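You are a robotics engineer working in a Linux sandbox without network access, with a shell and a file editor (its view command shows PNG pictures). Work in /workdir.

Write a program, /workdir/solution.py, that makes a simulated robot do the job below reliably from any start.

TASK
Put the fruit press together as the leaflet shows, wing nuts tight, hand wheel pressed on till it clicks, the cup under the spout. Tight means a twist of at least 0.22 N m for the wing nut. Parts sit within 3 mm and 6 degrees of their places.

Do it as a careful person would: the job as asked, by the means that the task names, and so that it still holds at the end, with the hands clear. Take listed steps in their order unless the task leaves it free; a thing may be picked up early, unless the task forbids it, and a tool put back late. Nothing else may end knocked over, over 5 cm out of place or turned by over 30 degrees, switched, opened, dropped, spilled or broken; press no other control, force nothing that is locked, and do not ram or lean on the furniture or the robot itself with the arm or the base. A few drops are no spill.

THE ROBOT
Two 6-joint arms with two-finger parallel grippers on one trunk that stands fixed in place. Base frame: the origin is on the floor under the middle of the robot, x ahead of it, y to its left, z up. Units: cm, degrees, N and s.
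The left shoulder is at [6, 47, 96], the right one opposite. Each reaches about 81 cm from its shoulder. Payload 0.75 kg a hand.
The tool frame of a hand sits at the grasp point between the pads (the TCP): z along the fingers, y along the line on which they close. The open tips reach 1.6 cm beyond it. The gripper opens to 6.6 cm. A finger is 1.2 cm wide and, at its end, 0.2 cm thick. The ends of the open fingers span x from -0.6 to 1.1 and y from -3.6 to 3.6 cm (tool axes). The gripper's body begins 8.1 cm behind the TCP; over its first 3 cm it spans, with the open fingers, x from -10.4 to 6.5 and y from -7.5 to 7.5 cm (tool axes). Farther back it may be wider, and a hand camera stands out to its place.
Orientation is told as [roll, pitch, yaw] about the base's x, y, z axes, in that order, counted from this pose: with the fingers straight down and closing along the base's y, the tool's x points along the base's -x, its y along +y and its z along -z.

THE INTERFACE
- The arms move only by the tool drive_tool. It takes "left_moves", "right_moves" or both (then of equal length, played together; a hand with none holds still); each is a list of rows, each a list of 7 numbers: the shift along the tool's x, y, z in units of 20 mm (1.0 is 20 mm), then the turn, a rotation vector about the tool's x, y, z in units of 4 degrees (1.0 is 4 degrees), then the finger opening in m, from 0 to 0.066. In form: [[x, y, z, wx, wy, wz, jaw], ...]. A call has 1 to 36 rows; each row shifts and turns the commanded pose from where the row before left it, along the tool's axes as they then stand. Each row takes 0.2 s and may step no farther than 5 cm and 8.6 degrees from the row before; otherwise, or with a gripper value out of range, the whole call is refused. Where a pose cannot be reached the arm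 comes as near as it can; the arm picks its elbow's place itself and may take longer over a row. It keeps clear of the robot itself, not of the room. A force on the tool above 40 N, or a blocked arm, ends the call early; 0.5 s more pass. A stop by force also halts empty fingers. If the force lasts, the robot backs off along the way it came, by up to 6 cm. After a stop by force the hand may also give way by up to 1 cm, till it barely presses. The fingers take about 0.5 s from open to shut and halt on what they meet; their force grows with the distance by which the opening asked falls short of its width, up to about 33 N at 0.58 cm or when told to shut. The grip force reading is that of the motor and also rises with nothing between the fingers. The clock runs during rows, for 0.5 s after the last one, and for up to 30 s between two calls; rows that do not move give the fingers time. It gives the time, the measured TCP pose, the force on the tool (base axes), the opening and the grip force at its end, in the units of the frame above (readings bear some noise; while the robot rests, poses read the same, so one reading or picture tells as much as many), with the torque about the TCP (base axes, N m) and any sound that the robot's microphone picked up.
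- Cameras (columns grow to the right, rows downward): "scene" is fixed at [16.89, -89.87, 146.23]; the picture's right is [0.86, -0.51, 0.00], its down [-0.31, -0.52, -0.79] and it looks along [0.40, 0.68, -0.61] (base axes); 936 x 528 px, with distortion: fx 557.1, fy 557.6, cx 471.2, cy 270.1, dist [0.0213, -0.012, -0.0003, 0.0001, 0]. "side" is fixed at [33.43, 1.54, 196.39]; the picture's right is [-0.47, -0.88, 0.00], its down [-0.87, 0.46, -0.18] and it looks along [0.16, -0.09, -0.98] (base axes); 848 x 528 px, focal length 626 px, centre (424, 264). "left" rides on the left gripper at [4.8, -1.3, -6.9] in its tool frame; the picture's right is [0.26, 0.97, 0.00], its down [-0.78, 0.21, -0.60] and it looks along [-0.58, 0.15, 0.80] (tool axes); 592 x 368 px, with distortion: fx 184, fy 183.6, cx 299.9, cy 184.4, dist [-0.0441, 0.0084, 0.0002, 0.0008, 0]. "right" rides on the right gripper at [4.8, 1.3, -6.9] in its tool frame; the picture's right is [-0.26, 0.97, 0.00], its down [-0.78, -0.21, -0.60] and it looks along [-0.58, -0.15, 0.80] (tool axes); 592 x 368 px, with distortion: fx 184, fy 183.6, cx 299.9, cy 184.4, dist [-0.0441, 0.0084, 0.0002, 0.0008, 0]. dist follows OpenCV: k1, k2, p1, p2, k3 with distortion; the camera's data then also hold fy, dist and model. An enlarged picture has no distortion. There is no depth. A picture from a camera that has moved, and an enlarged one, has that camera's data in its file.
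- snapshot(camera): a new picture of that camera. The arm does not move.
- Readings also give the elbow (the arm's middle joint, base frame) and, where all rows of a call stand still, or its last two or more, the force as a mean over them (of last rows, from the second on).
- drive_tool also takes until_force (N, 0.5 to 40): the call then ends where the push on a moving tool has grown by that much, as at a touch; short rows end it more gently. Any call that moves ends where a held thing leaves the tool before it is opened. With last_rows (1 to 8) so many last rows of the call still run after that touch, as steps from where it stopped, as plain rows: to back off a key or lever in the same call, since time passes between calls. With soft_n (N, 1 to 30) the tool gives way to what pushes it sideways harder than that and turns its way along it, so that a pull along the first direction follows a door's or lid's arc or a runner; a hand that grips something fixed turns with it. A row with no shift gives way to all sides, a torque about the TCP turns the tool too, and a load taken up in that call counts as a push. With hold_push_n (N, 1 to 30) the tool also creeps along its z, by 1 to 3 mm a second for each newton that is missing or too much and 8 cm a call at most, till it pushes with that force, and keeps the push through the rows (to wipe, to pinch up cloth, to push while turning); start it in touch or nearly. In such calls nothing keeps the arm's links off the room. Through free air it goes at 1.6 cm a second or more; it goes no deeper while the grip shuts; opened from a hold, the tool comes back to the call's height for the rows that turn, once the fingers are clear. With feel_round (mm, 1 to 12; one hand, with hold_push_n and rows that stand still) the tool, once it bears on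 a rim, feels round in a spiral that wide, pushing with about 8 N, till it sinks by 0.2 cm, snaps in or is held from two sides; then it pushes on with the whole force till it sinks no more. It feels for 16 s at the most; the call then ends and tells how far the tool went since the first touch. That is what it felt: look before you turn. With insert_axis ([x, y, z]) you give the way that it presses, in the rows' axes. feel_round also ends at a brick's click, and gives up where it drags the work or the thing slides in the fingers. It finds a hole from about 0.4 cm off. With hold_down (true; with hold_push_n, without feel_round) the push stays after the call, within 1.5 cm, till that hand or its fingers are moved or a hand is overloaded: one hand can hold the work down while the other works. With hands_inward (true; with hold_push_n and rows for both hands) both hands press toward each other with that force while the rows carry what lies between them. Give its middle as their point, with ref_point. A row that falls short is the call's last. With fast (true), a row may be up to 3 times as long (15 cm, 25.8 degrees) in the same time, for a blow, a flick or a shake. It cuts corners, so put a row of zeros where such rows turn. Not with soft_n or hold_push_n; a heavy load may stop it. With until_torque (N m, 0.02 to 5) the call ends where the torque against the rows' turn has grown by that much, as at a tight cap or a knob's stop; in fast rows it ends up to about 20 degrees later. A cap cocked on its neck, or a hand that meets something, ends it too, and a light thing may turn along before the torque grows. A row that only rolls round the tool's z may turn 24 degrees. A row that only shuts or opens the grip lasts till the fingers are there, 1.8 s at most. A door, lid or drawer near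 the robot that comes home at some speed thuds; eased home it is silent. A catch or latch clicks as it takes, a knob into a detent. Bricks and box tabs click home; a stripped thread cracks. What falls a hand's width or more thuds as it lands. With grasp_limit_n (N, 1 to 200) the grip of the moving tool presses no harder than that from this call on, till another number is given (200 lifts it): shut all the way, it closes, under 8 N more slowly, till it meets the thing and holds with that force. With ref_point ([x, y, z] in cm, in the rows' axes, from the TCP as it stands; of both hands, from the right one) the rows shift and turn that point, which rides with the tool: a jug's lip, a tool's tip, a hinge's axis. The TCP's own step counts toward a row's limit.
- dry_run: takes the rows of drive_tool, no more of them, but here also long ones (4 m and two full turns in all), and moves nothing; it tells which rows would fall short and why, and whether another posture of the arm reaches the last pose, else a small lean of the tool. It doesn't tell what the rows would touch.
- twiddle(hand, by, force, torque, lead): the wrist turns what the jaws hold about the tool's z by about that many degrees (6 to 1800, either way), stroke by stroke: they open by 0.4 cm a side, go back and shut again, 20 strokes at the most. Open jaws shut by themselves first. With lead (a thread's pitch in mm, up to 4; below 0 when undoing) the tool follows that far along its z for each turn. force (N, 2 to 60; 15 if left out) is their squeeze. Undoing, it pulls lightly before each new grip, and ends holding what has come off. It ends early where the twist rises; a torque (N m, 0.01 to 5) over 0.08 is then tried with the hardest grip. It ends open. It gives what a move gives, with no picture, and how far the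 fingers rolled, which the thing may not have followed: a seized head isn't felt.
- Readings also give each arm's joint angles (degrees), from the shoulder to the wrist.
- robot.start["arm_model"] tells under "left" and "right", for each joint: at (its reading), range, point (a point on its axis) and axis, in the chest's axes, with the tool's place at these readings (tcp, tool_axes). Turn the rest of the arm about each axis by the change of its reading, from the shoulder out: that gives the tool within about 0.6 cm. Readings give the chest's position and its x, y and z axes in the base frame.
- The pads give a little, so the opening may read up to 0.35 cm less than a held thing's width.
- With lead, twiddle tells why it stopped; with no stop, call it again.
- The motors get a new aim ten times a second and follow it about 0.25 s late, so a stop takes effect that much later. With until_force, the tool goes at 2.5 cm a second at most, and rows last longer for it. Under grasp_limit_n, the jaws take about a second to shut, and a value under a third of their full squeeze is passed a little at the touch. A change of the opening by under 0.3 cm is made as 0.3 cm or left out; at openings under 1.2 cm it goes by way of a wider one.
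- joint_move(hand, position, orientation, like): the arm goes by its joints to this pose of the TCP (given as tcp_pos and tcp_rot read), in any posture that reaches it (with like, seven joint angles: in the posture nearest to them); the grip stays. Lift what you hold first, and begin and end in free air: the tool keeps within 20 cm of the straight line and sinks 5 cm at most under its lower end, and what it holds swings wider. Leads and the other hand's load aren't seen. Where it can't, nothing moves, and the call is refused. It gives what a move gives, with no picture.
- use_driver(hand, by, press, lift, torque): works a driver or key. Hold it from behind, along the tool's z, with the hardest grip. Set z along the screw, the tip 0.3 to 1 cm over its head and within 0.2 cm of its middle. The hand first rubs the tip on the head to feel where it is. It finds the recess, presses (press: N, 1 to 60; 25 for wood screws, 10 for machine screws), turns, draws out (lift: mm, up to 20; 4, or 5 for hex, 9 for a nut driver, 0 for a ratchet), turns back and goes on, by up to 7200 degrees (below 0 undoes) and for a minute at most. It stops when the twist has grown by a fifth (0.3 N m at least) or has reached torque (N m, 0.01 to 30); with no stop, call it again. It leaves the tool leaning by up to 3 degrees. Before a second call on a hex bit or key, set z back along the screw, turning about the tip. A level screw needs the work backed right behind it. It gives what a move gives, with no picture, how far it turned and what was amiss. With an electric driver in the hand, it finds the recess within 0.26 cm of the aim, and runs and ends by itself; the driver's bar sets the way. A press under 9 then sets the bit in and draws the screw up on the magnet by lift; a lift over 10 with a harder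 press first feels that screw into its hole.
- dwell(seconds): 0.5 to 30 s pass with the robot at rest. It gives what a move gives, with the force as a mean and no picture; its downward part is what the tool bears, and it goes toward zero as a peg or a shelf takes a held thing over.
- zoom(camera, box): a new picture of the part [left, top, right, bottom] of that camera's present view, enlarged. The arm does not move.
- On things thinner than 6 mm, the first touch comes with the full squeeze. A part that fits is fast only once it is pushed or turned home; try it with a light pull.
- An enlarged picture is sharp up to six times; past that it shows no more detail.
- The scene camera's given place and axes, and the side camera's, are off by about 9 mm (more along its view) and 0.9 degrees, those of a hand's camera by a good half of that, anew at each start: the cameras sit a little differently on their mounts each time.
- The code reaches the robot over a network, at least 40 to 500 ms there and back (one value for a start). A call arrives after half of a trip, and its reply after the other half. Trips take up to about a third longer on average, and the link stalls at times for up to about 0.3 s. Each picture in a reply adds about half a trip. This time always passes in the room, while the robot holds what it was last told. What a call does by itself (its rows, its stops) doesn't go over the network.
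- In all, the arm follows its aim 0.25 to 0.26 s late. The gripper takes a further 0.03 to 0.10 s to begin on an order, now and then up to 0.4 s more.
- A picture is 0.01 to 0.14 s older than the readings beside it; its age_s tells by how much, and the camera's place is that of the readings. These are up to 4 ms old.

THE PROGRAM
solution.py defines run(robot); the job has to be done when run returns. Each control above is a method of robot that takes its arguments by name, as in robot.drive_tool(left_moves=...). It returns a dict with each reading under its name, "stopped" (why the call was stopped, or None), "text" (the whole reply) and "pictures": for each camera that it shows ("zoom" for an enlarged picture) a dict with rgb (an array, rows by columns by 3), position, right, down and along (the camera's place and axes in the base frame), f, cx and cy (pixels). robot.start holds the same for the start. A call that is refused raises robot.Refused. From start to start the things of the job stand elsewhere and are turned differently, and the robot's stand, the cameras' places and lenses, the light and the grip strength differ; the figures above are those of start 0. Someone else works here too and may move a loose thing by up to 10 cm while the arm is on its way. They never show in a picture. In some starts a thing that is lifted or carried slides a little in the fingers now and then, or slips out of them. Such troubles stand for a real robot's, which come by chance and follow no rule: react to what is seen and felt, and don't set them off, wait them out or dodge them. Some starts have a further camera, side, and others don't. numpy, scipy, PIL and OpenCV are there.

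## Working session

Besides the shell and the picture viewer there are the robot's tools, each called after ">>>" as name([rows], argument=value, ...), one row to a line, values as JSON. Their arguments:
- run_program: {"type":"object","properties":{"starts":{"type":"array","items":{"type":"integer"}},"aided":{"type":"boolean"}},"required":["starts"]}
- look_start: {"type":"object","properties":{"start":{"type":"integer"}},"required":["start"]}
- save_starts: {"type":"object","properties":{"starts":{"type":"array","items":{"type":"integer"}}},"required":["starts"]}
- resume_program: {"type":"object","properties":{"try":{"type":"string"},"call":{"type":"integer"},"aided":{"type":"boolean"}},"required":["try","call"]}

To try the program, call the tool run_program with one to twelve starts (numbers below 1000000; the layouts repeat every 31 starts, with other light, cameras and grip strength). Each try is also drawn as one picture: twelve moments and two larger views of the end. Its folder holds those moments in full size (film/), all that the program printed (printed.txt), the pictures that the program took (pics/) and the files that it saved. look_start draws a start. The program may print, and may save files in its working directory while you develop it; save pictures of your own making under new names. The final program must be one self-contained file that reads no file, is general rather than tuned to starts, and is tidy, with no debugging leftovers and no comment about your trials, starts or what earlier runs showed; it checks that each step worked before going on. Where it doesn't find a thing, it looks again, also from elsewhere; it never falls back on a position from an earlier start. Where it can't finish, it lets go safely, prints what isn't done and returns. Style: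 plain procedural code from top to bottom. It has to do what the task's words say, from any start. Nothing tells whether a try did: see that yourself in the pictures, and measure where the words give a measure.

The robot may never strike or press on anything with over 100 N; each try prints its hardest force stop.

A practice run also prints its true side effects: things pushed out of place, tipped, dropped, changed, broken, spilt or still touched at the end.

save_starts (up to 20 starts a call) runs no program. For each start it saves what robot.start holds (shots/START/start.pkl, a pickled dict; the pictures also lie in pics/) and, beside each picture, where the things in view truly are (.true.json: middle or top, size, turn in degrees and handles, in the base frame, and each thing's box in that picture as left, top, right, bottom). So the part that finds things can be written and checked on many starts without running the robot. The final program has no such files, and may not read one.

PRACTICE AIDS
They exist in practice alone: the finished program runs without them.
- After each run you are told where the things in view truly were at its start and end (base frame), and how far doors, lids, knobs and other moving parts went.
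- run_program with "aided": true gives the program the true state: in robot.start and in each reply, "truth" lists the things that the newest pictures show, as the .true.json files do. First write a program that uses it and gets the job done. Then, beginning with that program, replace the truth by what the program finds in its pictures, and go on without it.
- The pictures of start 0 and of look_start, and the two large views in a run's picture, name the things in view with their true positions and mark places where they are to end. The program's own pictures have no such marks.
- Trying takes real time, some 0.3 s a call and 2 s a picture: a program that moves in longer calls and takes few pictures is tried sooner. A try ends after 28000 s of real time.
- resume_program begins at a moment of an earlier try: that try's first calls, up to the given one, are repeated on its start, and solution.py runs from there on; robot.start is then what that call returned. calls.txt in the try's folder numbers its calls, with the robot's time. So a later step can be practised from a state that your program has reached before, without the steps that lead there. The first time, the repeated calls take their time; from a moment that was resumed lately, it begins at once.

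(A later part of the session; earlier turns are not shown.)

```bash
cd /workdir/dev/src; cat h_plan.py
```

```text
# ---------------------------------------------------------------- choosing grips and ways

PARK = np.array([0.0, -40, 110, 0, 70, 0])
NEUTRAL = np.array([0.0, 0, 90, 0, 0, 0])
REACHES = np.array([1.2, 1.2, 0.9, 0.4, 0.5, 0.2])
PAD_X_OFFSET = 0.38
TIGHT, ROOMY, LEAST_SPARE = 0.12, 1.8, 0.5
NO_WAY = Record(cost=np.inf)


def grips(point, width, tilts, azimuth=0.0, depth=0.8, cost=0.0, spare=1.4, floor=-9.0, frame=np.eye(4), up=np.zeros(3)):
    """Tool poses in a part's frame that close along its y (turned by azimuth), with the camera below or above.
    They may be meant for a part that lies with the direction up on top."""
    found, family = [], Record()
    for tilt in tilts:
        for side in (0, 180):
            R = turns(2, azimuth) @ turns(1, 180 - tilt) @ turns(2, side)
            T = pose(R, point - R @ [PAD_X_OFFSET, 0, depth])
            short = floor - apply(T, [(-0.11, 0, 1.6), (0.85, 0, 1.6)])[:, 2].min()
            T = shifted(T, R[:, 2] * short / R[2, 2]) if short > 0 else T
            found.append(Record(T=frame @ T, width=width, opening=min(width + spare, 6.6), cost=cost + abs(tilt) / 45, up=up, family=family))
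    return found


TILTS = (0, 12, 24, 33, 42, 50, 58, 66, 74, 82, 90)
ROUND = [at(yaw=a) for a in range(0, 360, 12)]
HALVES = [at(), at(yaw=180)]
STRAINER.alike, STRAINER.grips = ROUND, grips([0, 0, 2.25], 1.58, TILTS[:9], depth=0.9, spare=2)
HOOP.alike, HOOP.grips = ROUND, grips([0, 5.68, 0.7], 1.84, range(-56, 57, 8), depth=1.05, floor=0.35)
WHEEL.alike = [at(yaw=a) for a in range(0, 360, 90)]
WHEEL.grips = [g for a in range(0, 90, 10) for g in grips([0, 0, 1.9], 2.6, TILTS[:8], a, 1.0, spare=2)]
CUP.alike = ROUND
CUP.grips = grips([0, 0, 2.2], 5.2, TILTS[2:9], depth=0.9) + grips([0, 2.55, 3.3], 0.3, range(-66, 67, 6), depth=1.0, cost=7, spare=1.6)
SLEEVE.alike = ROUND + [at(z=SLEEVE_LENGTH) @ pose(turns(0, 180)) @ T for T in ROUND]
SLEEVE.grips = (grips([0, 0, 4.8], 2.0, TILTS, depth=0.7, spare=2) +
                [g for a in (0, 4, 8) for g in grips([0, 0, 5.6], 2.0, range(30, 58, 3), a, 1.25, 4)] +
                grips([0, -1.8, 1.0], 2.0, range(0, 49, 8), 90, 1.0, 3, 2, floor=0.3, frame=inverse(SLEEVE.rests[1])))
YOKE.alike = HALVES
YOKE.grips = [g for a in range(0, 180, 15) for g in grips([0, 0, 7.8], 1.26, TILTS[4:], a, 0.7, spare=2.4) +
              grips([0, 0, 10.0], 0.94, TILTS[-2:], a, 0.9, 2, 2.4)]
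STAVE.alike = HALVES + [at(z=STAVE_LENGTH) @ pose(turns(0, 180)) @ T for T in HALVES]
STAVE.grips = (grips([0, 0, 7.8], 1.0, TILTS, depth=0.6) + grips([-0.8, 0, 8.3], 1.0, TILTS[1:], depth=1.0, cost=1) +
               grips([0, 0, 8.0], 2.8, TILTS, 90, 0.9, 0.5, 1.2) + grips([0, 0, 8.5], 2.8, TILTS[2:], 90, 1.2, 1.2, 1.2) +
               grips([-1.05, 0, 8.4], 1.0, TILTS[3:], depth=1.2, cost=2.5) +
               [g for skew in (-18, 18) for g in grips([0, 0, 8.2], 2.88, TILTS[6:], 90 + skew, 1.0, 7, 1.2)] +
               grips([0, -3.4, 0.5], 2.8, range(0, 49, 8), 90, 1.3, 3, floor=0.25, frame=inverse(STAVE.rests[1])))
NUT.alike = HALVES
LEANS = (0, 10, -10, 20, -20, 28, -28, 35, -35, 40, -40, 45, -45, 50, -50)
NUT.square_grips = (grips([0, -0.55, 0.84], 3.6, LEANS, 90, 0, 0, 1.2, 0.25, inverse(FLAT), Y) +
                    grips([0, -0.2, 0.66], 3.6, LEANS, 90, 0, 0, 1.2, 0.25, inverse(PRONE), PRONE[2, :3]) +
                    [g for side in (1, -1) for g in grips([0, -0.55, 0.84], 3.6, LEANS, 90, 0, 0, 1, 0.78, inverse(FLAT @ at(yaw=8 * side)),
                                                          (FLAT @ at(yaw=20 * side))[2, :3])])
NUT.grips = NUT.square_grips + [g for skew, x, y in ((10, 0, -0.55), (20, 0, -0.55), (30, -0.4, -0.15), (40, -0.4, -0.15)) for side in (1, -1)
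                                for g in grips([x * side, y, 0.84], 3.6, LEANS, 90 + skew * side, 0, 1 + skew / 9, 1.4, 0.25, inverse(FLAT), Y)]
NUT.grips += grips([0, 0.35, 0.84], 1.3, LEANS, 0, 0, 4, 1.8, 0.25, inverse(FLAT), Y)


def spot(places, path, costs=0.0, **traits):
    """Where a part stands or is to stand: poses that will do, the shifts that lead out of there and any swings made there."""
    places = np.array(places)
    usual = dict(homes=places, rim=0.0, deep_enough=None, anchor=world.base, arms=world.arms, grips=None, company=[], daring=0.0, finish=None, swings=[])
    where = Record(places=places, path=np.array(path, float), costs=costs + np.zeros(len(places)), known={}, **{**usual, **traits})
    where.origin = place(where.anchor)
    return where


def slide_out(way):
    return [Z * 0.45 + way / 2, Z * 0.45 + way, Z * 2.5 + way * 1.15]


def way_up(kind, T):
    """Shifts that lift a part off the table: straight up, or first out from under the press."""
    press, outward = scenery(shapes_of([world.base])), unit((apply(T, kind.middle) - place(world.base)[:3, 3]) * [1, 1, 0])
    paths = [[Z * 1.2, Z * 3.2], slide_out(outward * 2.6), slide_out(outward * 4.5)]
    free = [clearance([(kind, shifted(T, path[-1] + Z * z)) for z in (0, 1, 2)], press, 0.3) > 0.2 for path in paths]
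    return paths[np.argmax(free)]


def resting_spot(kind, T, company=(), daring=0.0):
    racks = [rack for rack in world.things if rack.kind is RACK and distance(RACK, apply(inverse(place(rack)), [apply(T, kind.middle) - Z * 4.3]))[0] < 0.7]
    traits = dict(anchor=racks[0], rim=RACK_DEPTH, deep_enough=0.85) if racks and kind is STAVE else {}
    path = way_up(kind, T) if T[2, 3] < TABLE + 4 else [Z * 1.2, Z * 3.2]
    return spot([T @ S for S in kind.alike], path, company=list(company), daring=daring, **traits)


def room():
    T = at(*place(world.base)[:2, 3], TABLE)
    return [(TABLE_TOP, T), (WALL, T), (TRUNK, np.eye(4))]


def strain(arm, q):
    """How awkward postures are; infinite for those that the arm can't take."""
    _, shoulder, elbow, roll, bend, twist = np.moveaxis(q - world.x[arm.error], -1, 0)
    cost = ((np.maximum(45 - elbow, 0) / 9) ** 2 + np.maximum(28 - np.abs(bend), 0) / 8 + (roll / 100) ** 2 +
            (twist / 130) ** 2 + np.maximum(bend - 105, 0) / 8 + np.maximum(shoulder - 65, 0) / 2)
    return np.where((excess(arm, q) == 0) & (np.abs(bend) > 7), cost, np.inf)


def joints_for(arm, T, near=NEUTRAL):
    return backward(arm, shifted(T, -world.x[arm.stand]), near)


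def tool_at(arm, q):
    return shifted(forward(arm, q), world.x[arm.stand])


def room_left(arm, q, opening, others, daring=0.0):
    """The clearance of the fingers, or that of the rest of the arm less what it needs on top."""
    shapes = arm_shapes(arm, q, opening)
    if abs(q[4]) > 70 and clearance(shapes[2:3], scenery(shapes[4:5]), 1.0) < 0.5:
        return -1.0
    least = clearance(shapes[:1], others, 1.0 - daring, -daring)
    return daring + (clearance(shapes[1:5], others, least + 0.5, -daring) - 0.5 if least > -daring else least)


def reaches(where, arm, grip):
    """Tool poses, postures and their costs for each of the spot's poses."""
    key = arm, grip
    if key not in where.known:
        tools = where.places @ grip.T
        Q = joints_for(arm, tools)
        costs = where.costs + strain(arm, Q)
        out = Q
        for motion in [at(*where.path[-1]), *where.swings] if costs.min() < np.inf else []:
            last, out = out, joints_for(arm, motion @ tools, out)
            costs = np.maximum(costs, where.costs + (np.maximum(45 - out[:, 2], 0) / 9) ** 2)
            costs[(excess(arm, out) > 0) | (np.abs(out - last).max(1) > 80) | (out[:, 4] * np.sign(Q[:, 4]) < LEAP)] = np.inf
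        where.known[key] = tools, Q, costs
    return where.known[key]


def squeeze_cost(room):
    return 3 * (1 - room) ** 2 + 10 * max(0.45 - room, 0) if room > TIGHT else np.inf


def try_stance(thing, where, arm, grip, k):
    """What it costs the arm to have that grip on the thing in the spot's k-th pose, and how it gets away."""
    if 'others' not in where.known:
        where.known['others'] = scenery(shapes_of([t for t in world.things if t is not thing and not t.hand]) + room() + where.company)
    others, (tool, q, cost) = where.known['others'], [column[k] for column in reaches(where, arm, grip)]
    least = room_left(arm, q, grip.width, others, where.daring)
    for motion in [at(*shift) for shift in where.path] + where.swings:
        if least > TIGHT:
            least = min(least, room_left(arm, joints_for(arm, motion @ tool, q), grip.width, others, where.daring))
    if least <= TIGHT:
        return NO_WAY
    stance = way_out(arm, q, grip, others, scenery([(thing.kind, where.places[k])]), least, where.daring)
    return Record(cost=cost + stance.cost, q=q, index=k, way=stance.way, opening=stance.opening, spot=where)


def stance_at(thing, where, arm, grip, limit=np.inf):
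    """The best posture, at a cost under the limit, in which the arm has that grip on the thing at the spot."""
    costs, best = reaches(where, arm, grip)[2], NO_WAY
    for k in np.argsort(costs)[:72]:
        if costs[k] >= min(best.cost, limit) - 0.3:
            break
        key = arm, grip, k
        if key not in where.known:
            where.known[key] = try_stance(thing, where, arm, grip, k)
        if where.known[key].cost < min(best.cost - 0.2, limit):
            best = where.known[key]
    return best


def way_out(arm, q, grip, others, own, least=1.0, daring=0.0):
    """The best opening and way for the hand to draw back from its own part, past the others."""
    T = tool_at(arm, q)
    best = Record(cost=np.inf, way=-4.5 * T[:3, 2], opening=grip.width + LEAST_SPARE)
    for opening, extra in ((grip.opening, 0), (grip.width + LEAST_SPARE, 1.5)):
        most = min(least, room_left(arm, q, opening, others, daring)) if extra + squeeze_cost(least) < best.cost else 0
        for way in (-T[:3, 2], unit(Z - T[:3, 2]), Z) if most > daring or extra else ():
            if extra + squeeze_cost(most) > best.cost - 0.3:
                break
            back = joints_for(arm, shifted(T, np.outer([0.7, 1.5, 3, 4.5], way)), q)
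            tight = most if excess(arm, back).max() <= excess(arm, q) and np.abs(back - q).max() < 35 else 0
            for posture in back:
                if tight > TIGHT:
                    tight = min(tight, room_left(arm, posture, opening, others, daring) + 0.05, room_left(arm, posture, opening, own, daring) + 0.25)
            if extra + squeeze_cost(tight) < best.cost - 0.1:
                best = Record(cost=extra + squeeze_cost(tight), way=way * 4.5, opening=opening)
    return best


def mistrust(arm, grip):
    """The grip's cost, raised by failed moves with it or its like."""
    return grip.cost + sum(1.5 * (move.grip.family is grip.family) + 1.5 * (move.grip is grip) + (move.arm is arm) for move in world.failures)


def choices(thing, spots, limit=np.inf, count=1, arms=None):
    """The best few pairs of arm and grip that serve at all of the spots, best first."""
    every = spots[0].grips or thing.kind.grips
    suited = [grip for grip in every if (spots[-1].places[:, 2, :3] @ grip.up).max() > 0.98]
    pairs = [([reaches(where, arm, grip)[2].min() for where in spots], arm, grip) for arm in arms or spots[0].arms for grip in suited or every]
    found = []
    for bounds, arm, grip in sorted(pairs, key=lambda pair: sum(pair[0]) + mistrust(*pair[1:])):
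        cost, stances = sum(bounds) + mistrust(arm, grip), []
        if cost >= limit:
            break
        for where, bound in zip(spots, bounds):
            if cost < limit:
                stances.append(stance_at(thing, where, arm, grip, limit - cost + bound))
                cost += stances[-1].cost - bound
        if cost < limit:
            found.append(Record(cost=cost, thing=thing, arm=arm, grip=grip, put=stances[0], take=stances[-1]))
            found.sort(key=lambda move: move.cost)
            limit = found[count - 1].cost - 0.4 if len(found) >= count else limit
    return found[:count]


def best_move(thing, spots, limit=np.inf):
    """The move from the last of the spots to the first."""
    return (choices(thing, spots, limit) or [NO_WAY])[0]


def free_places(thing, wishes, company=()):
    """Empty places on the table for the thing, sorted by how well one of the moves in each list of wishes serves there."""
    kind, press = thing.kind, place(world.base)[:3, 3]
    grid = np.array([(x, y, TABLE) for x in np.arange(press[0] - 21.5, press[0] + 16, 2) for y in np.arange(-44, 45, 2)])
    shapes = shapes_of([t for t in world.things if t is not thing and not t.hand]) + list(company)
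    space = np.min([distance(m, apply(inverse(T), grid + Z * z)) for m, T in shapes for z in (0.3, 2.5, 6)], 0)
    space = np.minimum(space - min(np.abs(np.r_[kind.low[:2], kind.high[:2]])), grid[:, 0] - press[0] + 23)
    grid, space = grid[space > 1.1], space[space > 1.1]
    yaws = [0] if len(kind.alike) >= len(ROUND) else range(0, 360 if kind is NUT else 180, 20)
    places = np.vstack([pose(turns(2, np.full(len(grid), yaw)), grid) for yaw in yaws]) @ kind.rests[0]
    costs = np.tile(8 / space, len(yaws))
    for moves in wishes:
        tools = [places[:, None] @ np.array(kind.alike) @ move.grip.T for move in moves]
        costs = costs + np.min([move.cost + strain(move.arm, joints_for(move.arm, T)).min(1) for move, T in zip(moves, tools)], 0)
    others = scenery(shapes)
    while costs.min() < np.inf:
        T = places[costs.argmin()]
        costs[(norm(places[:, :3, 3] - T[:3, 3]) < 4.5) & (norm(places[:, :3, 0] - T[:3, 0]) < 0.4)] = np.inf
        if clearance([(kind, T)], others, 1.1) > 1.0:
            yield resting_spot(kind, T, company, 0.3 * (kind is NUT))


def relay(thing, source, target, puts, limit, company=()):
    """The cheapest pair of moves by way of a free place on the table, told as its first move at the cost of both."""
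    best = NO_WAY
    takes = [move for arm in world.arms for move in choices(thing, [source], count=len(puts) + 1, arms=[arm])]
    for stop in islice(free_places(thing, [puts, takes], company), 12 if limit < np.inf else 60) if takes else []:
        second = best_move(thing, [target, stop], limit - 6)
        first = best_move(thing, [stop, source], limit - 5 - second.cost) if second is not NO_WAY else NO_WAY
        if first is not NO_WAY:
            best = first
            best.cost = limit = first.cost + second.cost + 4
        if limit < puts[0].cost + 9:
            break
    return best


def next_move(things, target, daring=0.0):
    """The move that takes one of the things to the target, or else to a place on the table from where one does."""
    sources, best = [(thing, resting_spot(thing.kind, place(thing), daring=daring)) for thing in things], NO_WAY
    for thing, source in sources:
        best = min(best, best_move(thing, [target, source], best.cost), key=lambda move: move.cost)
    for count in (5, 40):
        if best is NO_WAY or count == 5 and best.cost > best_move(things[0], [target]).cost + 8:
            puts = choices(things[0], [target], count=count)
            for thing, source in sorted(sources, key=lambda s: best_move(s[0], s[1:]).cost)[:2] if puts else []:
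                best = min(best, relay(thing, source, target, puts, best.cost), key=lambda move: move.cost)
    return best


def aside_move(thing, kept_free=()):
    """A move to a place on the table from where the part can be fetched when the press stands built round it."""
    target = thing.kind.seat()
    for count, daring in ((5, 0), (40, 0), (40, 0.25), (40, 0.5), (40, 0.75)):
        source, puts = resting_spot(thing.kind, place(thing), daring=daring), choices(thing, [target], count=count)
        move = relay(thing, source, target, puts, np.inf, [(BUILT, place(world.base)), *kept_free]) if puts else NO_WAY
        if move is not NO_WAY:
            break
    return move


def shoving_move(thing, point, shift):
    """The move by which the shut fingertips push that point of the thing through the shift."""
    T, ray = place(thing), point - np.outer(np.arange(0, 14, 0.1), unit(shift))
    behind = ray[np.nonzero(distance(thing.kind, apply(inverse(T), ray)) < 0.8)[0].max()]
    pokes = [g for a in range(0, 360, 6) for g in grips(behind, 0, TILTS, a, 1.5, spare=0, floor=TABLE + 0.3, frame=inverse(T))]
    return best_move(thing, [spot([T], np.outer([0.5, 1], shift + 0.7 * unit(shift)), grips=pokes, daring=0.2)])


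def within_grasp(thing, T, limit=np.inf):
    """Whether the fingers could get round the thing at that pose, with only the press in their way."""
    where = resting_spot(thing.kind, T, daring=0.5)
    where.known['others'] = scenery(shapes_of([world.base]) + room())
    return best_move(thing, [where], limit) is not NO_WAY


def raking_move(thing):
    """A move in which the foot of a stave sweeps the thing along the table, to where it can be grasped."""
    T, best = place(thing), NO_WAY
    others, own = scenery(shapes_of([t for t in world.things if t is not thing])), scenery(shapes_of([thing]))
    for yaw in range(0, 360, 15):
        behind = at(*apply(T, thing.kind.middle)[:2], TABLE, yaw) @ at(y=-thing.kind.radius - 1.3)
        shift = behind[:3, 1] * 7.5

        def slides(kind, start):
            return clearance([(kind, shifted(start, shift * share)) for share in (0, 0.3, 0.6, 1)], others, 0.5) > 0.3

        if slides(thing.kind, shifted(T, shift / 7)) and within_grasp(thing, shifted(T, shift * 0.8), 8):
            places = [behind @ pose(turns(0, -ahead) @ turns(1, aside)) @ S for ahead in (0, 15, 30, 45) for aside in range(-30, 31, 10) for S in HALVES]
            places = [shifted(S, Z * (TABLE + 0.3 - apply(S, STAVE.skin)[:, 2].min())) for S in places]
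            places = [S for S in places if slides(STAVE, S) and clearance([(STAVE, S)], own, 0.5) > 0.2]
            if places:
                target = spot(places, [Z * 1.5, Z * 3], np.array([6 * abs(S[2, 0]) for S in places]), swings=[at(*shift / 2), at(*shift)],
                              finish=partial(rake, thing, shift))
                for stave in loose(STAVE):
                    best = min(best, best_move(stave, [target, resting_spot(STAVE, place(stave))], best.cost), key=lambda move: move.cost)
    return best


def small_parts():
    return [thing for thing in world.things if thing.kind in (SLEEVE, NUT, WHEEL, CUP) and not thing.seated]


def rescuing_move(kind):
    """A move that takes a part which is needed later from where the growing press would shut it in."""
    for thing in small_parts() if kind in (STRAINER, STAVE) else []:
        if norm(gap(place(thing), place(world.base))[:2]) < 25:
            later = best_move(thing, [resting_spot(thing.kind, place(thing), [(BUILT, place(world.base))])])
            if later.cost > 7 and later.cost >= best_move(thing, [resting_spot(thing.kind, place(thing))]).cost + 3:
                move = aside_move(thing) if within_grasp(thing, place(thing)) else raking_move(thing)
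                if move is not NO_WAY:
                    return move
    return NO_WAY


def clearing_move(things, seat_for):
    """A move that takes away another part which leaves the things no room."""
    places = [place(things[0])[:3, 3], place(world.base)[:3, 3] * [1, 0, 1] - X * 16]
    for other in sorted(set(small_parts()) - set(things), key=lambda other: norm(place(other)[:3, 3] - places).min())[:5]:
        world.things.remove(other)
        wish = next_move(things, seat_for())
        world.things.append(other)
        if wish is not NO_WAY:
            move = aside_move(other, [(ELBOW_ROOM, at(*stance.spot.places[0][:2, 3], TABLE)) for stance in (wish.take, wish.put)])
            if move is not NO_WAY:
                return move
    return NO_WAY


def moving_shapes(arm, q):
    shapes = arm_shapes(arm, q, arm.opening)
    return shapes[:5] + ([(arm.held.kind, tool_at(arm, q) @ own_pose(arm.held))] if arm.held else [])


def hindrances(arm):
    other = world.arms[arm is world.arms[0]]
    return scenery(shapes_of([t for t in world.things if t is not arm.held]) + room() +
                   arm_shapes(other, true_joints(other), other.opening))


def raised(arm, q, height):
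    """The posture with the tool at least that high, drawn in as far as the arm's length calls for."""
    T = tool_at(arm, q)
    T[2, 3] = max(T[2, 3], height)
    wrist = T[:3, 3] - T[:3, 2] * HAND - arm.shoulder
    too_far = norm(wrist[:2]) - np.sqrt(max(58.5 ** 2 - wrist[2] ** 2, 100))
    T[:2, 3] -= unit(wrist[:2]) * max(too_far, 0)
    return np.clip(joints_for(arm, T, q), LOWEST + world.x[arm.error], HIGHEST + world.x[arm.error])


def open_air(arm, start, others):
    """The nearest posture well clear of everything that the tool can go to in a straight line."""
    T, least = tool_at(arm, start), clearance(moving_shapes(arm, start), others, ROOMY)
    inward = unit((arm.shoulder - T[:3, 3]) * [1, 1, 0])
    ways = [Z, -T[:3, 2], Z - T[:3, 2], 3 * Z + inward, Z + inward] + [apply(at(yaw=a), inward + Z / 2) for a in range(0, 360, 40)]
    best, cost = start, 12 * (ROOMY - least)
    for way in ways:
        q, worst = start, least
        for length in np.arange(1.0, min(cost, 14)):
            last, q = q, joints_for(arm, shifted(T, unit(way) * length), q)
            room = clearance(moving_shapes(arm, q), others, ROOMY)
            worst = min(worst, room)
            if excess(arm, q) > excess(arm, last) or np.abs(q - last).max() > 25 or worst < min(least - 0.15, 0.5):
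                break
            if length + 12 * (ROOMY - room) + 8 * (least - worst) < cost:
                best, cost = q, length + 12 * (ROOMY - room) + 8 * (least - worst)
    return best


def joint_path(a, b, steps):
    """Postures from a to b. Where the wrist passes through straight the forearm can't be steered, so it stops rolling."""
    shares = np.linspace(0, 1, steps + 1)
    path = a + np.outer(shares, b - a)
    if a[4] * b[4] < 0:
        free = np.cumsum(np.r_[0, 0.02 + np.clip(np.abs(path[1:, 4] + path[:-1, 4]) / 16 - 1, 0, 1)])
        lag = (shares - free / free[-1]) * (b[3] - a[3])
        path += np.outer(lag, [0, 0, 0, -1, 0, 1])
    return path


def route(arm, start, goal, others):
    """Postures that lead from start to goal clear of everything: straight, over the top, or found by trial."""
    ends = [(tool_at(arm, q)[:3, 3], clearance(moving_shapes(arm, q), others, 2.0)) for q in (start, goal)]
    leeway = max(0.5, excess(arm, start), excess(arm, goal)) + 0.01

    def passable(a, b, margin):
        steps = 2 + int(np.abs(b - a) @ REACHES / 2.5)
        if min(abs(a[4]), abs(b[4])) < 10 and abs(b[3] - a[3]) > 30 + 2 * abs(b[4] - a[4]) or a[4] * b[4] < 0 and abs(b[4] - a[4]) < 20 < abs(b[3] - a[3]):
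            return False
        for q in joint_path(a, b, steps)[1:][world.random.permutation(steps)]:
            tcp = tool_at(arm, q)[:3, 3]
            need = min([margin] + [least - 0.4 + 0.06 * margin * norm(tcp - p) for p, least in ends])
            if excess(arm, q) > leeway or clearance(moving_shapes(arm, q), others, margin) < need:
                return False
        return True

    for margin in (2.5, 1.5):
        for way in [[]] + [[raised(arm, start, z), raised(arm, goal, z)] for z in (88, 94, 100, 106, 112, 120)]:
            stops = [start] + way + [goal]
            if all(passable(a, b, margin) for a, b in zip(stops, stops[1:])):
                return [b for a, b in zip(stops, stops[1:]) if np.abs(b - a).max() > 0.01]
    trees = [[start]], [[goal]]
    for k in range(800):
        own, aim = trees[k % 2], (start + goal + PARK) / 3 + world.random.normal(size=6) * 35
        path = min(own, key=lambda path: np.abs(path[-1] - aim) @ REACHES)
        q = path[-1] + (aim - path[-1]) * min(world.random.uniform(3, 25) / (np.abs(aim - path[-1]) @ REACHES), 1)
        if passable(path[-1], q, 1.5):
            own.append(path + [q])
            rest = min(trees[1 - k % 2], key=lambda path: np.abs(path[-1] - q) @ REACHES)
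            if passable(q, rest[-1], 1.5):
                left, stops = (own[-1] + rest[::-1])[::-1 if k % 2 else 1], []
                while len(left) > 1:
                    left = left[next(i for i in range(len(left) - 1, 0, -1) if i == 1 or passable(left[0], left[i], 1.5)):]
                    stops.append(left[0])
                return stops
    raise Setback('there is no free way for the arm')


# ---------------------------------------------------------------- where the parts belong

def seat(home, alike, rim, path=None, askew=((0, 0, 0, 0, 0),), anchor=None, **traits):
    """The spot of a part whose home lies that far under a rim. Rows of askew hold a rise, a turn and their cost."""
    anchor = anchor or world.base
    home = place(anchor) @ home
    return spot([home @ pose(rot(row[1:4]), Z * row[0]) @ S for row in askew for S in alike], path or [Z * (rim + 0.6) / 2, Z * (rim + 0.6)],
                np.repeat([row[4] for row in askew], len(alike)), homes=[home @ S for _ in askew for S in alike], rim=rim, anchor=anchor, **traits)


def strainer_seat():
    return seat(at(z=TRAY_FLOOR), ROUND, POCKET_TOP - TRAY_FLOOR)


def hoop_seat():
    return seat(at(z=HOOP_HOME), ROUND, TRAY_FLOOR + STAVE_LENGTH - HOOP_HOME)


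def sleeve_seat(side=1):
    return seat(at(0, side * POST_Y, COLUMN_TOP), ROUND, POST_TOP - COLUMN_TOP)


def yoke_seat():
    return seat(at(z=YOKE_HOME, yaw=90), HALVES, POST_TOP - YOKE_HOME - BEAM_LOW)


def cup_seat():
    return seat(at(PAD_X, 0, PAD_TOP), ROUND, 0, slide_out(-X * 2.6))


def pocket_seat(k, company=()):
    """Where the hand lacks reach or room, the stave goes in only part of the way or leaning inward."""
    askew = [(up, -inward, y, yaw, cost + abs(y) + 1.7 * abs(yaw)) for y in (0, -3, 3) for yaw in (0, -3, 3)
             for up, inward, cost in ((0, 0, 0), (0, 4, 1), (0, -4, 2), (0.8, 0, 1.4), (0.8, 4, 2.4), (0.8, 8, 4.5), (1.05, 12, 7), (1.15, 15, 10),
                                      (1.25, 18, 14), (1.33, 21, 19))]
    return seat(pocket(k), HALVES, POCKET_TOP - TRAY_FLOOR, askew=askew, deep_enough=0.8,
                company=[(STAVE, place(world.base) @ pocket(j)) for j in company if j != k])


def pocket(k):
    return at(yaw=18 + 36 * k) @ at(POCKET_RADIUS, 0, TRAY_FLOOR, 90)


def pocket_order():
    """Far pockets come first, in the order in which their staves hinder each other least."""
    stave = Record(kind=STAVE)

    @lru_cache(maxsize=None)
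    def effort(k, neighbours):
        return min(best_move(stave, [pocket_seat(k, neighbours)], 32).cost, 60) ** 2

    def total(order):
        return sum(effort(k, frozenset(order[:i]) & {(k + 1) % 10, (k - 1) % 10}) for i, k in enumerate(order))

    return min(permutations((0, 9, 1, 8)), key=total) + (2, 7, 3, 6, 4, 5)
```

```bash
cd /workdir/dev/src; cat i_motion.py l_fasten.py
```

```text
# ---------------------------------------------------------------- moving the arms
# The joints are soft: a command has to lead its joint by the sag and, the way it moves, by the friction.

def call(control, **arguments):
    try:
        reply = getattr(world.robot, control)(**arguments)
    except world.robot.Refused:
        raise Setback('the robot refused a move')
    if 'out of reach' in reply['text']:
        reply['stopped'] = 'out of reach'
    for arm in world.arms:
        q = read_joints(arm, reply)
        loosen(arm, np.abs(q - arm.q))
        arm.q, arm.opening = q, reply[arm.name + '_finger_gap']
    return reply


def bracing(arm, q, force, lever=np.zeros(3)):
    """How far the commands have to lead the joints for the tool to give that force at that lever from the TCP."""
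    return np.degrees(np.degrees(force @ about(jacobian(arm, q), lever)[:3]) / 100 / STIFFNESS)


def sag_and_friction(arm, q):
    T = forward(arm, q)
    r = norm((T[:3, 3] - 14 * T[:3, 2] - arm.shoulder)[:2])
    load = bracing(arm, q, Z * arm.held.kind.weight) if arm.held else 0
    return np.array([0, -0.024 * r, -0.7, 0, -0.15, 0]) + load, np.array([0.25, 0.0145 * r, 0.45, 0.3, 0.35, 0.3])


def follow_up(arm, aim, reply):
    """Note the new command. After a stop the robot has set its own, which is known only roughly."""
    if np.abs(aim - arm.q).max() > 90:
        aim = backward(arm, forward(arm, aim), arm.q)
    arm.aim, arm.astray = (arm.q, True) if reply['stopped'] else (aim, arm.astray)
    thing = arm.held
    if thing and (arm.opening < 0.08 < arm.width - 0.3 or 'left the tool' in reply['text'] and arm.opening < 0.08):
        lose(thing)
        raise Setback(f'the {thing.kind.name} slipped out of the fingers')
    if thing and abs(arm.opening - arm.width) > 0.45:
        arm.width = arm.opening
        raise Setback(f'the {thing.kind.name} has turned in the fingers')


def swing_to(arm, aim):
    """Go by the joints; this also makes the command known exactly."""
    T = forward(arm, aim)
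    angles = Rotation.from_matrix(T[:3, :3] @ FINGERS_DOWN).as_euler('xyz', degrees=True)
    reply = call('joint_move', hand=arm.name, position=T[:3, 3].tolist(), orientation=angles.tolist(),
                 like=np.insert(aim * arm.mirror, 2, 0).tolist())
    arm.astray = False
    follow_up(arm, aim, reply)


def stepped(arm, a, b):
    """Commands that lead from a to b, at most a row apart."""
    step = gap(forward(arm, a), forward(arm, b))
    if norm(step[:3]) < 4.8 and norm(step[3:]) < 8.3 and np.abs(b - a).max() < 30:
        return [b]
    return stepped(arm, a, (a + b) / 2) + stepped(arm, (a + b) / 2, b)


def drive(arm, aims, may_stop=False, **options):
    """Send the command through these postures, a row for each, or more rows where the way is long."""
    path = [arm.aim]
    for aim in np.clip(aims, *END_STOPS):
        path += stepped(arm, path[-1], aim)
    for some in np.array_split(path[1:], 1 + (len(path) - 2) // 36):
        poses = forward(arm, np.vstack([arm.aim, some]))
        rows = [[*step[:3, 3] / 2, *rotvec(step[:3, :3]) / 4, arm.jaw / 100] for step in inverse(poses[:-1]) @ poses[1:]]
        reply = call('drive_tool', **{arm.name + '_moves': np.array(rows).tolist()}, **options)
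        follow_up(arm, some[-1], reply)
        if reply['stopped'] and not may_stop:
            raise Bump('the arm met something on its way')
        if reply['stopped']:
            break
    return reply


def aims_for(arm, postures):
    """The commands that bring the joints through these true postures."""
    last = true_joints(arm)
    unseen, aims = last - arm.q - arm.bias, []
    lead = arm.aim - arm.q - arm.bias - sag_and_friction(arm, arm.q)[0]
    for q in postures:
        sag, friction = sag_and_friction(arm, q)
        lead = np.clip(lead + 4 * (q - last), -friction, friction)
        aims.append(q - unseen + sag + lead)
        last = q
    return np.array(aims)


def run_up(arm, goal, way):
    """Draw back along way and come to the goal afresh, so that every joint's friction acts the same each time."""
    q = joints_for(arm, goal, true_joints(arm))
    back = joints_for(arm, shifted(goal, way), q) - q
    back = np.where(back < 0, -1, 1) * np.maximum(np.abs(back), 0.2)
    sag, friction = sag_and_friction(arm, q)
    aim, lead = q - true_joints(arm) + arm.q + sag + arm.bias, -np.sign(back) * friction
    drive(arm, [aim + back * share - lead for share in (0.7, 1, 1)] + [aim + back * share + lead for share in np.linspace(1, 0, 6)])


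def correction(arm, miss, point):
    """The turn of the joints that makes up for a miss of that point of the hand."""
    J = about(jacobian(arm, arm.q), point - tool_pose(arm)[:3, 3]) * np.array([[5], [5], [5], [1], [1], [1]])
    return np.linalg.solve(J.T @ J + 0.05 * np.eye(6), J.T @ (miss * [5, 5, 5, 1, 1, 1]))


def learn(arm, miss, point):
    bias = arm.bias + correction(arm, miss, point)
    arm.bias = bias * 3.5 / max(np.abs(bias).max(), 3.5)


def rest(arm):
    return drive(arm, [arm.q + sag_and_friction(arm, arm.q)[0] + arm.bias] * 2)


def postures_to(arm, goals, pace):
    """Postures along straight lines through the tool poses, at most pace apart."""
    q, T, postures = true_joints(arm), tool_pose(arm), []
    for goal in goals:
        step = gap(T, goal)
        n = 1 + int(max(norm(step[:3]) / pace, norm(step[3:]) / 4))
        for k in range(n):
            q = joints_for(arm, nudged(T, step * (k + 1) / n), q)
            postures.append(q)
        T = goal
    if np.abs(np.diff([true_joints(arm)] + postures, axis=0)).max() > 100:
        raise Setback('the wrist would have to turn over')
    return postures


def glide(arm, *goals, pace=0.5):
    drive(arm, aims_for(arm, postures_to(arm, goals, pace)))


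def set_jaws(arm, opening, **options):
    arm.jaw = opening
    drive(arm, [arm.q + sag_and_friction(arm, arm.q)[0] + arm.bias] * 3, **options)


def shut(arm, force=200):
    """Close the jaws while the arm keeps its command, and any push that goes with it."""
    arm.jaw = 0
    return drive(arm, [arm.aim] * 5, True, grasp_limit_n=force)


def easing(n):
    """Shares of a way for n rows that begin and end slowly."""
    shares = np.cumsum(np.minimum(np.minimum(np.arange(n), np.arange(n)[::-1]) * 0.4 + 0.3, 1))
    return shares / shares[-1]


def sweep(arm, stops):
    """Go through the postures by the joints, easing into and out of each. One row leaps over the straight wrist.
    Tells whether the arm got there."""
    postures = [true_joints(arm)]
    for stop in stops:
        path = joint_path(postures[-1], stop, 60)
        steps = np.array([gap(A, B) for A, B in zip(forward(arm, path[:-1]), forward(arm, path[1:]))])
        length = np.r_[0, np.cumsum(np.max([norm(steps[:, :3]) / 4.2, norm(steps[:, 3:]) / 7.2, np.abs(np.diff(path, axis=0)).max(1) / 12], 0))]
        postures.extend(np.array([np.interp(easing(int(length[-1]) + 3) * length[-1], length, angles) for angles in path.T]).T)
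    arm.bias, aims = np.zeros(6), [arm.aim]
    for aim in aims_for(arm, postures[1:]):
        leap = np.copysign(LEAP, aim[4])
        bends = [-leap, leap] * int(aims[-1][4] * leap < 0) + [max(aim[4], leap, key=abs)]
        aims += [np.r_[aim[:4], bend, aim[5]] for bend in bends]
    stopped = drive(arm, aims[1:], True)['stopped']
    if stopped and stopped != 'out of reach':
        raise Bump('the arm met something on its way')
    return not stopped and np.abs(true_joints(arm) - stops[-1]).max() < 20


def travel(arm, goal):
    """Take the arm out into the open, and on to the open air next to the goal."""
    for _ in range(4):
        others = hindrances(arm)
        start = open_air(arm, true_joints(arm), others)
        stops = route(arm, start, open_air(arm, goal, others), others)
        if np.abs(start - true_joints(arm)).max() > 0.01:
            glide(arm, tool_at(arm, start), pace=0.8)
        if arm.astray:
            with suppress(Setback):
                swing_to(arm, np.clip(arm.q + sag_and_friction(arm, arm.q)[0], LOWEST, HIGHEST))
        if not stops or sweep(arm, stops):
            return
    raise Setback('the arm took another posture')


def other_arm(arm):
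    return world.arms[arm is world.arms[0]]


def parked(arm):
    return np.abs(arm.q - PARK).max() < 5


def park(arm):
    if not parked(arm):
        travel(arm, PARK + world.x[arm.error])


# ---------------------------------------------------------------- wing nuts and hand wheel
# A nut is turned by the level hand, which swings about the post and takes a new grip for each stroke.

PILOT, PITCH, NUT_TRAVEL, WING_HEIGHT = 0.13, 0.125, 0.92, 1.7
ENOUGH_TWIST, SLIPPING_TWIST, FIRST_TURN = 0.42, 0.2, 66


def post_top(side):
    return place(world.base) @ at(0, side * POST_Y, POST_TOP)


def level_tool(side, azimuth, height):
    """The tool that reaches past the post from that side, its pads that high over the post's top."""
    R = turns(2, azimuth + 180) @ turns(1, 90)
    return post_top(side) @ pose(R, Z * height - R @ [PAD_X_OFFSET, 0, -0.4])


def azimuth_of(arm):
    return heading(place(world.base)[:3, :3].T @ -tool_pose(arm)[:3, 2]) % 360


def swing_range(arm, side):
    """The least and the greatest azimuth from which the level hand can work at the post."""
    others = scenery(shapes_of([t for t in world.things if t.kind is not NUT and not t.hand]) + room())
    middle, ends = heading(apply(inverse(post_top(side)), arm.shoulder)) % 360, []
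    for sign in (-1, 1):
        reach, q = 0, NEUTRAL
        while reach < 66:
            q = joints_for(arm, level_tool(side, middle + sign * (reach + 2), 0.85), q)
            if strain(arm, q) == np.inf or room_left(arm, q, 5.2, others) < TIGHT:
                break
            reach += 2
        ends.append(middle + sign * reach)
    return ends


def nut_arm(side):
    return max(world.arms, key=lambda arm: np.ptp(swing_range(arm, side)) + side * arm.shoulder[1] / 4)


def nut_seat(side=1):
    return seat(at(0, side * POST_Y, POST_TOP - PILOT), ROUND, PILOT, grips=NUT.square_grips, finish=lambda move: start_thread(move, side),
                swings=[about_post(side, share * FIRST_TURN) for share in (1 / 3, 2 / 3, 1)])


def about_post(side, turn):
    """The motion that screws a nut that far down the post."""
    return post_top(side) @ at(yaw=-turn) @ inverse(post_top(side))


def start_thread(move, side):
    """Turn the held nut on the post's tip, pressing lightly; a pull tells whether the thread has taken."""
    arm = move.arm
    arc = [shifted(about_post(side, turn) @ tool_pose(arm), -0.4 * Z) for turn in np.linspace(0, FIRST_TURN, 24)]
    glide(arm, *arc)
    down = tool_pose(arm)
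    glide(arm, shifted(down, Z * 0.9))
    if tool_pose(arm)[2, 3] - down[2, 3] < 0.35:
        move.put.spot.homes = about_post(side, FIRST_TURN) @ np.array(move.put.spot.homes)
        return True
    glide(arm, *[shifted(T, Z * 1.3) for T in arc[::-1]])
    return False


def swing(arm, side, azimuth, height, jaw, **options):
    """Swing the level hand about the post, or about the nut where it has hold of it; tells the twist that the arm then reads."""
    start, postures = azimuth_of(arm), [true_joints(arm)]
    drawn = gap(level_tool(side, start, height), tool_pose(arm))[:3] * [1, 1, 0] * (0.2 < arm.opening < 4)
    for share in easing(int(abs(azimuth - start) / 7.2) + 3):
        postures.append(joints_for(arm, shifted(level_tool(side, start + (azimuth - start) * share, height), drawn), postures[-1]))
    arm.jaw = jaw
    reply = drive(arm, aims_for(arm, postures[1:]), jaw == 0, **options)
    if reply['stopped']:
        return np.inf if 'torque' in reply['stopped'] else np.nan
    return reply[arm.name + '_ft_torque'][2]


def tighten(arm, nut, side):
    """Run the nut down stroke by stroke until the twist has grown well over that of the idle swing."""
    low, high = swing_range(arm, side)
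    steps, slips, misses = np.linspace(high, low, 2 + int((high - low) / 22))[1:], 0, 0
    depth = post_top(side)[2, 3] - place(nut)[2, 3]
    park(other_arm(arm))
    set_jaws(arm, 5.2, may_stop=True, grasp_limit_n=200)
    tool = level_tool(side, (low + high) / 2, WING_HEIGHT - depth)
    near(arm, tool, -4.5 * tool[:3, 2], NEUTRAL)
    glide(arm, shifted(tool, -4.5 * tool[:3, 2]), tool)
    swing(arm, side, high, WING_HEIGHT - depth, 5.2)
    idle = [[swing(arm, side, azimuth, WING_HEIGHT - depth, 5.2)] for azimuth in steps]
    for _ in range(48):
        level = WING_HEIGHT - depth
        swing(arm, side, high, level, 5.2)
        learn(arm, 0.5 * gap(tool_pose(arm), level_tool(side, high, level)), apply(post_top(side), Z * level))
        if shut(arm, 22)['stopped']:
            shut(arm, 22)
        by_tips, misses = arm.opening > 3.1, misses + (arm.opening < 0.1)
        for azimuth, readings in zip(steps, idle):
            reading = swing(arm, side, azimuth, level, 0, grasp_limit_n=200 if by_tips else 22, until_torque=0.7)
            twist = reading - np.median(readings)
            if not twist < (SLIPPING_TWIST if by_tips else ENOUGH_TWIST):
                break
            readings.append(reading)
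        slips += by_tips and twist > SLIPPING_TWIST
        tight = twist > ENOUGH_TWIST or slips > 3
        depth = NUT_TRAVEL if tight else min(depth + PITCH * (0.5 if high - low > 112 else 0.25), NUT_TRAVEL)
        reseat(nut, post_top(side) @ at(z=-depth, yaw=azimuth_of(arm) + 90 * (arm.opening > 3.1)), [0.05, 0.05, 0.25, 1, 1, 15])
        if tight:
            rest(arm)
        set_jaws(arm, 5.2, may_stop=True, grasp_limit_n=200)
        if tight or misses > 2:
            break
    run_back(arm, -4.5 * tool_pose(arm)[:3, 2])
    inspect(nut, [0, 0, 0.3, 0, 0, 20])
    if not tight or post_top(side)[2, 3] - place(nut)[2, 3] < NUT_TRAVEL - 0.25:
        raise Setback('the wing nut is still loose')


def wheel_seat():
    yoke = next((thing for thing in world.things if thing.kind is YOKE and thing.seated), None)
    return seat(at(z=PIN_FOOT + YOKE_HOME * (not yoke)), WHEEL.alike, PIN_TOP - PIN_FOOT, anchor=yoke, finish=press_home)


def press_home(move):
    """Push the held wheel down, harder and harder until it clicks, righting any tilt and sideways push on the way."""
    arm, hub = move.arm, place(move.thing)[:3, 3]
    reply = rest(arm)
    start, upright = arm.aim, tool_pose(arm)
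    for force in np.minimum(np.arange(4, 46, 2.5), 36):
        surplus = (reply[arm.name + '_ft_force'] - Z * force) * [0.5, 0.5, 0.9]
        tilt = gap(tool_pose(arm), upright) * [0, 0, 0, 1, 1, 1]
        aim = arm.aim + bracing(arm, arm.q, surplus, hub - upright[:3, 3]) + correction(arm, tilt, hub)
        reply = drive(arm, np.linspace(arm.aim, aim, 4)[[1, 2, 3, 3]], True)
        clicked = 'snap' in reply['text'] or 'click' in reply['text']
        if clicked or reply['stopped']:
            break
    drive(arm, np.linspace(arm.aim, start, 7), True)
    return clicked
```

```bash
cd /workdir/dev; cat lg.py; python lg.py 053_start236 122 460 | cut -c1-200
```

```text
# usage: lg.py run from to [maxchars]  : condensed log between call numbers
import sys,glob,re
d=sorted(glob.glob('/workdir/runs/*'+sys.argv[1]))[-1];a,b=(int(sys.argv[2]),int(sys.argv[3])) if len(sys.argv)>3 else (0,99999)
brief=len(sys.argv)<=3;out=[];last=None
for l in open(d+'/log.txt').read().split('\n'):
    m=re.match(r'\[(\d+)\]',l)
    if not m: 
        if l.strip(): out.append(l[:200])
        continue
    if not a<=int(m[1])<=b or ' search ' in l and 'S' not in sys.argv: continue
    if brief and not re.search('SAY|MOVE|LOSE|LOCATE|TEXT|REFUSED|END|Trace|ASIDE',l): continue
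    l=re.sub(r'\(the readings are.*|; the commanded pose.*| open [\d. ]+$|trying again: ','',l);l=re.sub(r'\[ +','[',re.sub(' +',' ',l))
    if l==last: continue
    last=l;out.append(l[:190])
print(d,*out,sep='\n')
/workdir/runs/053_start236
[122] MOVE stave left 58w cost 24.5 [57.39 38.44] direct askew [17. 18.3] gc 2.5
[133] held 2.7 [-0.04 -0.06 0.13 0.52 -0.16 0.47]
[139] seat look True left doubt [-0.1 -0.26 0.04] err[0.32 0.1 0.25] tilt 17/18
[146] seat look True scene left side doubt [-0.01 -0.01 0.01] err[-0.04 -0.11 -0.05] tilt 17/17
[154] peck False [-0.03 0.04 -0.71]
[162] seat look True scene left side doubt [-0.01 -0.01 0.01] err[-0.06 -0.06 -0.05] tilt 21/21
[165] seat look True right doubt [-0.01 -0.02 0. ] err[-0.07 -0.03 0.01] tilt 21/21
[175] peck False [0.1 -0.08 -0.46]
[182] misfit side stave 53 q0.43 s0.9 [0.01 -0. 0. 0.03 0.04 -0. ]
[182] seat look True scene right left side doubt [-0.01 -0.01 0.01] err[-0.06 -0.01 -0.03] tilt 21/21
[189] peck False [0.07 -0.18 -0.96]
[199] seat look True scene right left doubt [-0.01 -0.01 0.01] err[-0.04 -0. -0.02] tilt 25/25
[202] seat look True right doubt [-0.01 -0.01 0.01] err[-0.05 0.01 -0.04] tilt 25/25
[208] peck True [0.3 -0.33 -0.36]
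[210] lower False [0.31 -0.34 -0.93] [3.8, -3.5, -0.1]
[220] misfit right stave 144 q0.15 s0.2 [0. 0. 0. -0. 0.01 0.05]
[220] misfit left stave 178 q0.42 s3.4 [0.03 0.01 -0.13 0.16 -0.06 0.18]
[220] seat look True scene right left doubt [-0.01 -0.01 0. ] err[-0. 0.01 0.02] tilt 32/32
[226] peck True [2.68 -2.38 0.79]
[230] lower True [2.67 -1.63 1.3 ] [1.2, -2.1, 5.7]
[238] misfit right stave 151 q0.12 s1.1 [0.02 0.04 0.01 0.6 -0.27 -0.12]
[238] misfit left stave 164 q0.08 s1.9 [-0.07 -0.13 0.16 0.22 -0.11 -0.03]
[238] misfit side stave 158 q0.37 s0.9 [-0.03 -0.06 0.07 0.34 -0.12 0.26]
[238] misfit right stave 157 q0.22 s4.1 [-0.24 -0.5 0.22 -4.62 1.98 0.38]
[238] misfit left stave 165 q0.14 s1.1 [0.05 0.09 -0.21 -1.38 0.65 -0.01]
[238] misfit side stave 150 q0.32 s3.1 [0.22 0.45 -0.29 2.59 -1.13 -0.16]
[241] misfit right stave 171 q0.39 s3.6 [-0.11 0.45 0.13 -4.15 -1.55 3.13]
[241] misfit right stave 171 q0.38 s2.0 [0.01 0.59 0.11 -5.08 -2.93 9.45]
[241] LOSE stave [70.85 -1.71 80.54]
[241] SAY the stave is not where it was put
[246] TEXT drive_tool None left hand out of reach, approached as far as the arm can: row 11 (row 11: the arm can't take that pose from this posture; short by 1.6 cm and 5.0 degrees)
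[252] misfit left stave 159 q0.54 s0.9 [-0.29 0.07 0.07 -0.32 0.09 -0.69]
[256] misfit right stave 103 q0.34 s3.7 [-0.05 1.68 0.32 0.59 0.06 -2.81]
[256] misfit side stave 33 q0.39 s2.9 [-0.34 0.63 0. 0. -0. -9.7 ]
[262] misfit scene stave 108 q0.50 s0.5 [-0.02 -0.02 -0. -0.02 -0.04 2.05]
[262] misfit right stave 50 q0.40 s1.4 [-0.21 -0.31 -0.25 -0.35 -0.01 8.2 ]
[262] misfit scene stave 180 q0.48 s0.9 [0.12 0.25 0. -0.03 -0.06 1.96]
[270] misfit right stave 139 q0.48 s1.5 [0.19 0.4 -0.1 -0.51 -0.1 1.94]
[270] misfit left stave 157 q0.56 s2.2 [-0.04 0.66 0.08 0.56 -0.45 5.19]
[275] misfit right stave 102 q0.20 s3.0 [-0.26 -0.67 -0.21 -0.55 0.18 21.75]
[275] misfit side stave 176 q0.41 s0.6 [0.2 -0.11 0. 0.01 -0.01 -1.71]
[298] misfit side stave 70 q0.38 s1.8 [-0.14 -0.26 -0. 0. 0. -1.27]
[298] misfit left stave 92 q0.58 s3.6 [-1.69 0.32 -0.83 0.38 1.91 -0.74]
[298] misfit left stave 72 q0.37 s1.4 [-0.76 0.37 -0.3 0.22 0.63 -0.04]
[298] misfit left stave 77 q0.41 s1.0 [-0.54 0.27 -0.31 0.17 0.51 -0.19]
[298] misfit right stave 86 q0.31 s2.0 [-0.07 -1.09 -1.76 -1.07 0.47 -0.11]
[298] misfit right stave 85 q0.56 s0.8 [-0.13 -0.37 -0.63 -0.4 0.24 -0.07]
[298] misfit right stave 79 q0.52 s1.7 [-0.87 -0.41 -0.97 -0.73 0.45 0.77]
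[300] misfit side stave 70 q0.36 s1.7 [-0.14 -0.23 -0. 0. 0. -1.41]
[300] misfit left stave 92 q0.45 s2.0 [-0.92 0.29 -0.46 0.27 1.06 0.16]
[300] misfit left stave 72 q0.34 s1.4 [-0.73 0.42 -0.27 0.28 0.61 -0.44]
[300] misfit left stave 77 q0.41 s1.0 [-0.52 0.28 -0.3 0.17 0.5 -0.13]
[307] misfit left stave 81 q0.59 s1.1 [-0.13 -0.35 0.07 -0.49 0.23 0.27]
[310] misfit side stave 41 q0.88 s7.1 [0.09 -0.71 0.06 0.04 -0.05 0.12]
[319] misfit scene stave 192 q0.24 s0.4 [-0.08 -0.13 -0. -0. 0. -0.21]
[319] misfit left stave 89 q0.37 s0.6 [-0.29 0.02 -0.18 0.09 0.26 -0.34]
[319] misfit side stave 192 q0.23 s0.3 [0.06 0.15 0. 0. -0. -0.24]
[322] misfit scene stave 192 q0.25 s0.3 [-0.09 -0.09 -0. 0. 0. -0.23]
[322] misfit left stave 53 q0.36 s4.9 [0.57 -2.53 0.32 -1.17 -0.53 -0.76]
[322] misfit side stave 153 q0.46 s2.2 [0.96 -0.3 0. -0. -0.01 -0.32]
[327] misfit right stave 131 q0.48 s4.1 [0.87 2.05 0.43 1.2 -0.66 -3.13]
[329] misfit right stave 126 q0.19 s1.3 [0.44 0.49 0.37 0.37 -0.37 -0.84]
[329] misfit side stave 192 q0.36 s0.5 [0.11 -0.17 0. 0.01 -0.01 -1.58]
[344] misfit right stave 100 q0.36 s0.1 [0.07 -0. 0.01 -0. -0.04 -0.1 ]
[346] misfit right stave 187 q0.05 s3.5 [-0.82 0.57 0.05 0.42 0.45 24.78]
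[346] misfit side stave 141 q0.21 s3.7 [0.62 1.49 -0.01 -0.01 0. 4.62]
[353] misfit side stave 192 q0.39 s1.1 [-0.28 -0.08 -0. -0. -0.02 0.16]
[353] PEER LOCATE stave True [34.24 -57.84 74.5 ]
[353] LOCATE stave True [34.24 -57.84 74.5 ]
[353] MOVE stave left 58w cost 24.8 [57.3 28.04] direct askew [17. 18.3] gc 2.5
[364] held 2.7 [0.1 0.09 -0.12 -0.1 -0.05 -0.14]
[370] seat look True left doubt [-0.11 -0.24 0.02] err[0.37 0.02 0.2 ] tilt 19/19
[376] misfit left base 104 q0.15 s1.3 [0.03 0.27 -0.19 0.35 0.05 0.35]
[376] seat look True scene left side doubt [-0.01 -0.02 0.01] err[-0.01 -0.01 0.04] tilt 18/18
[384] peck False [0.03 -0.11 -0.6 ]
[392] misfit left base 218 q0.28 s1.3 [0.06 0.11 0.01 0.57 -0.22 -0.13]
[392] seat look True scene left side doubt [-0.02 -0.03 0.02] err[-0.01 0.02 -0.07] tilt 21/21
[395] seat look True right doubt [-0.02 -0.02 0.01] err[-0.02 0.03 -0.09] tilt 21/21
[405] peck False [-0.16 0.07 -1.09]
[414] misfit left base 211 q0.10 s1.0 [0.01 0.14 -0.09 0.3 -0. 0.13]
[414] seat look True scene right left side doubt [-0.01 -0.02 0.01] err[-0.02 -0.02 -0.1 ] tilt 20/20
[421] peck False [0.16 0.03 -1.07]
[428] seat look True scene right left doubt [-0.01 -0.01 0.01] err[-0.03 -0.02 -0.01] tilt 23/23
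[431] seat look True right doubt [-0. -0.02 0.01] err[-0.07 -0.01 -0.04] tilt 23/23
[441] peck False [0.36 -0.07 -1.26]
[451] misfit left base 350 q0.31 s0.7 [-0.02 0.02 0.02 0.03 0.07 0.03]
[451] seat look True scene right left doubt [-0.01 -0.05 0.01] err[-0.02 -0.12 0.01] tilt 19/19
[458] peck False [0.43 0.02 -2.11]
[459] SAY the stave did not go in
[459] PUT ASIDE
```

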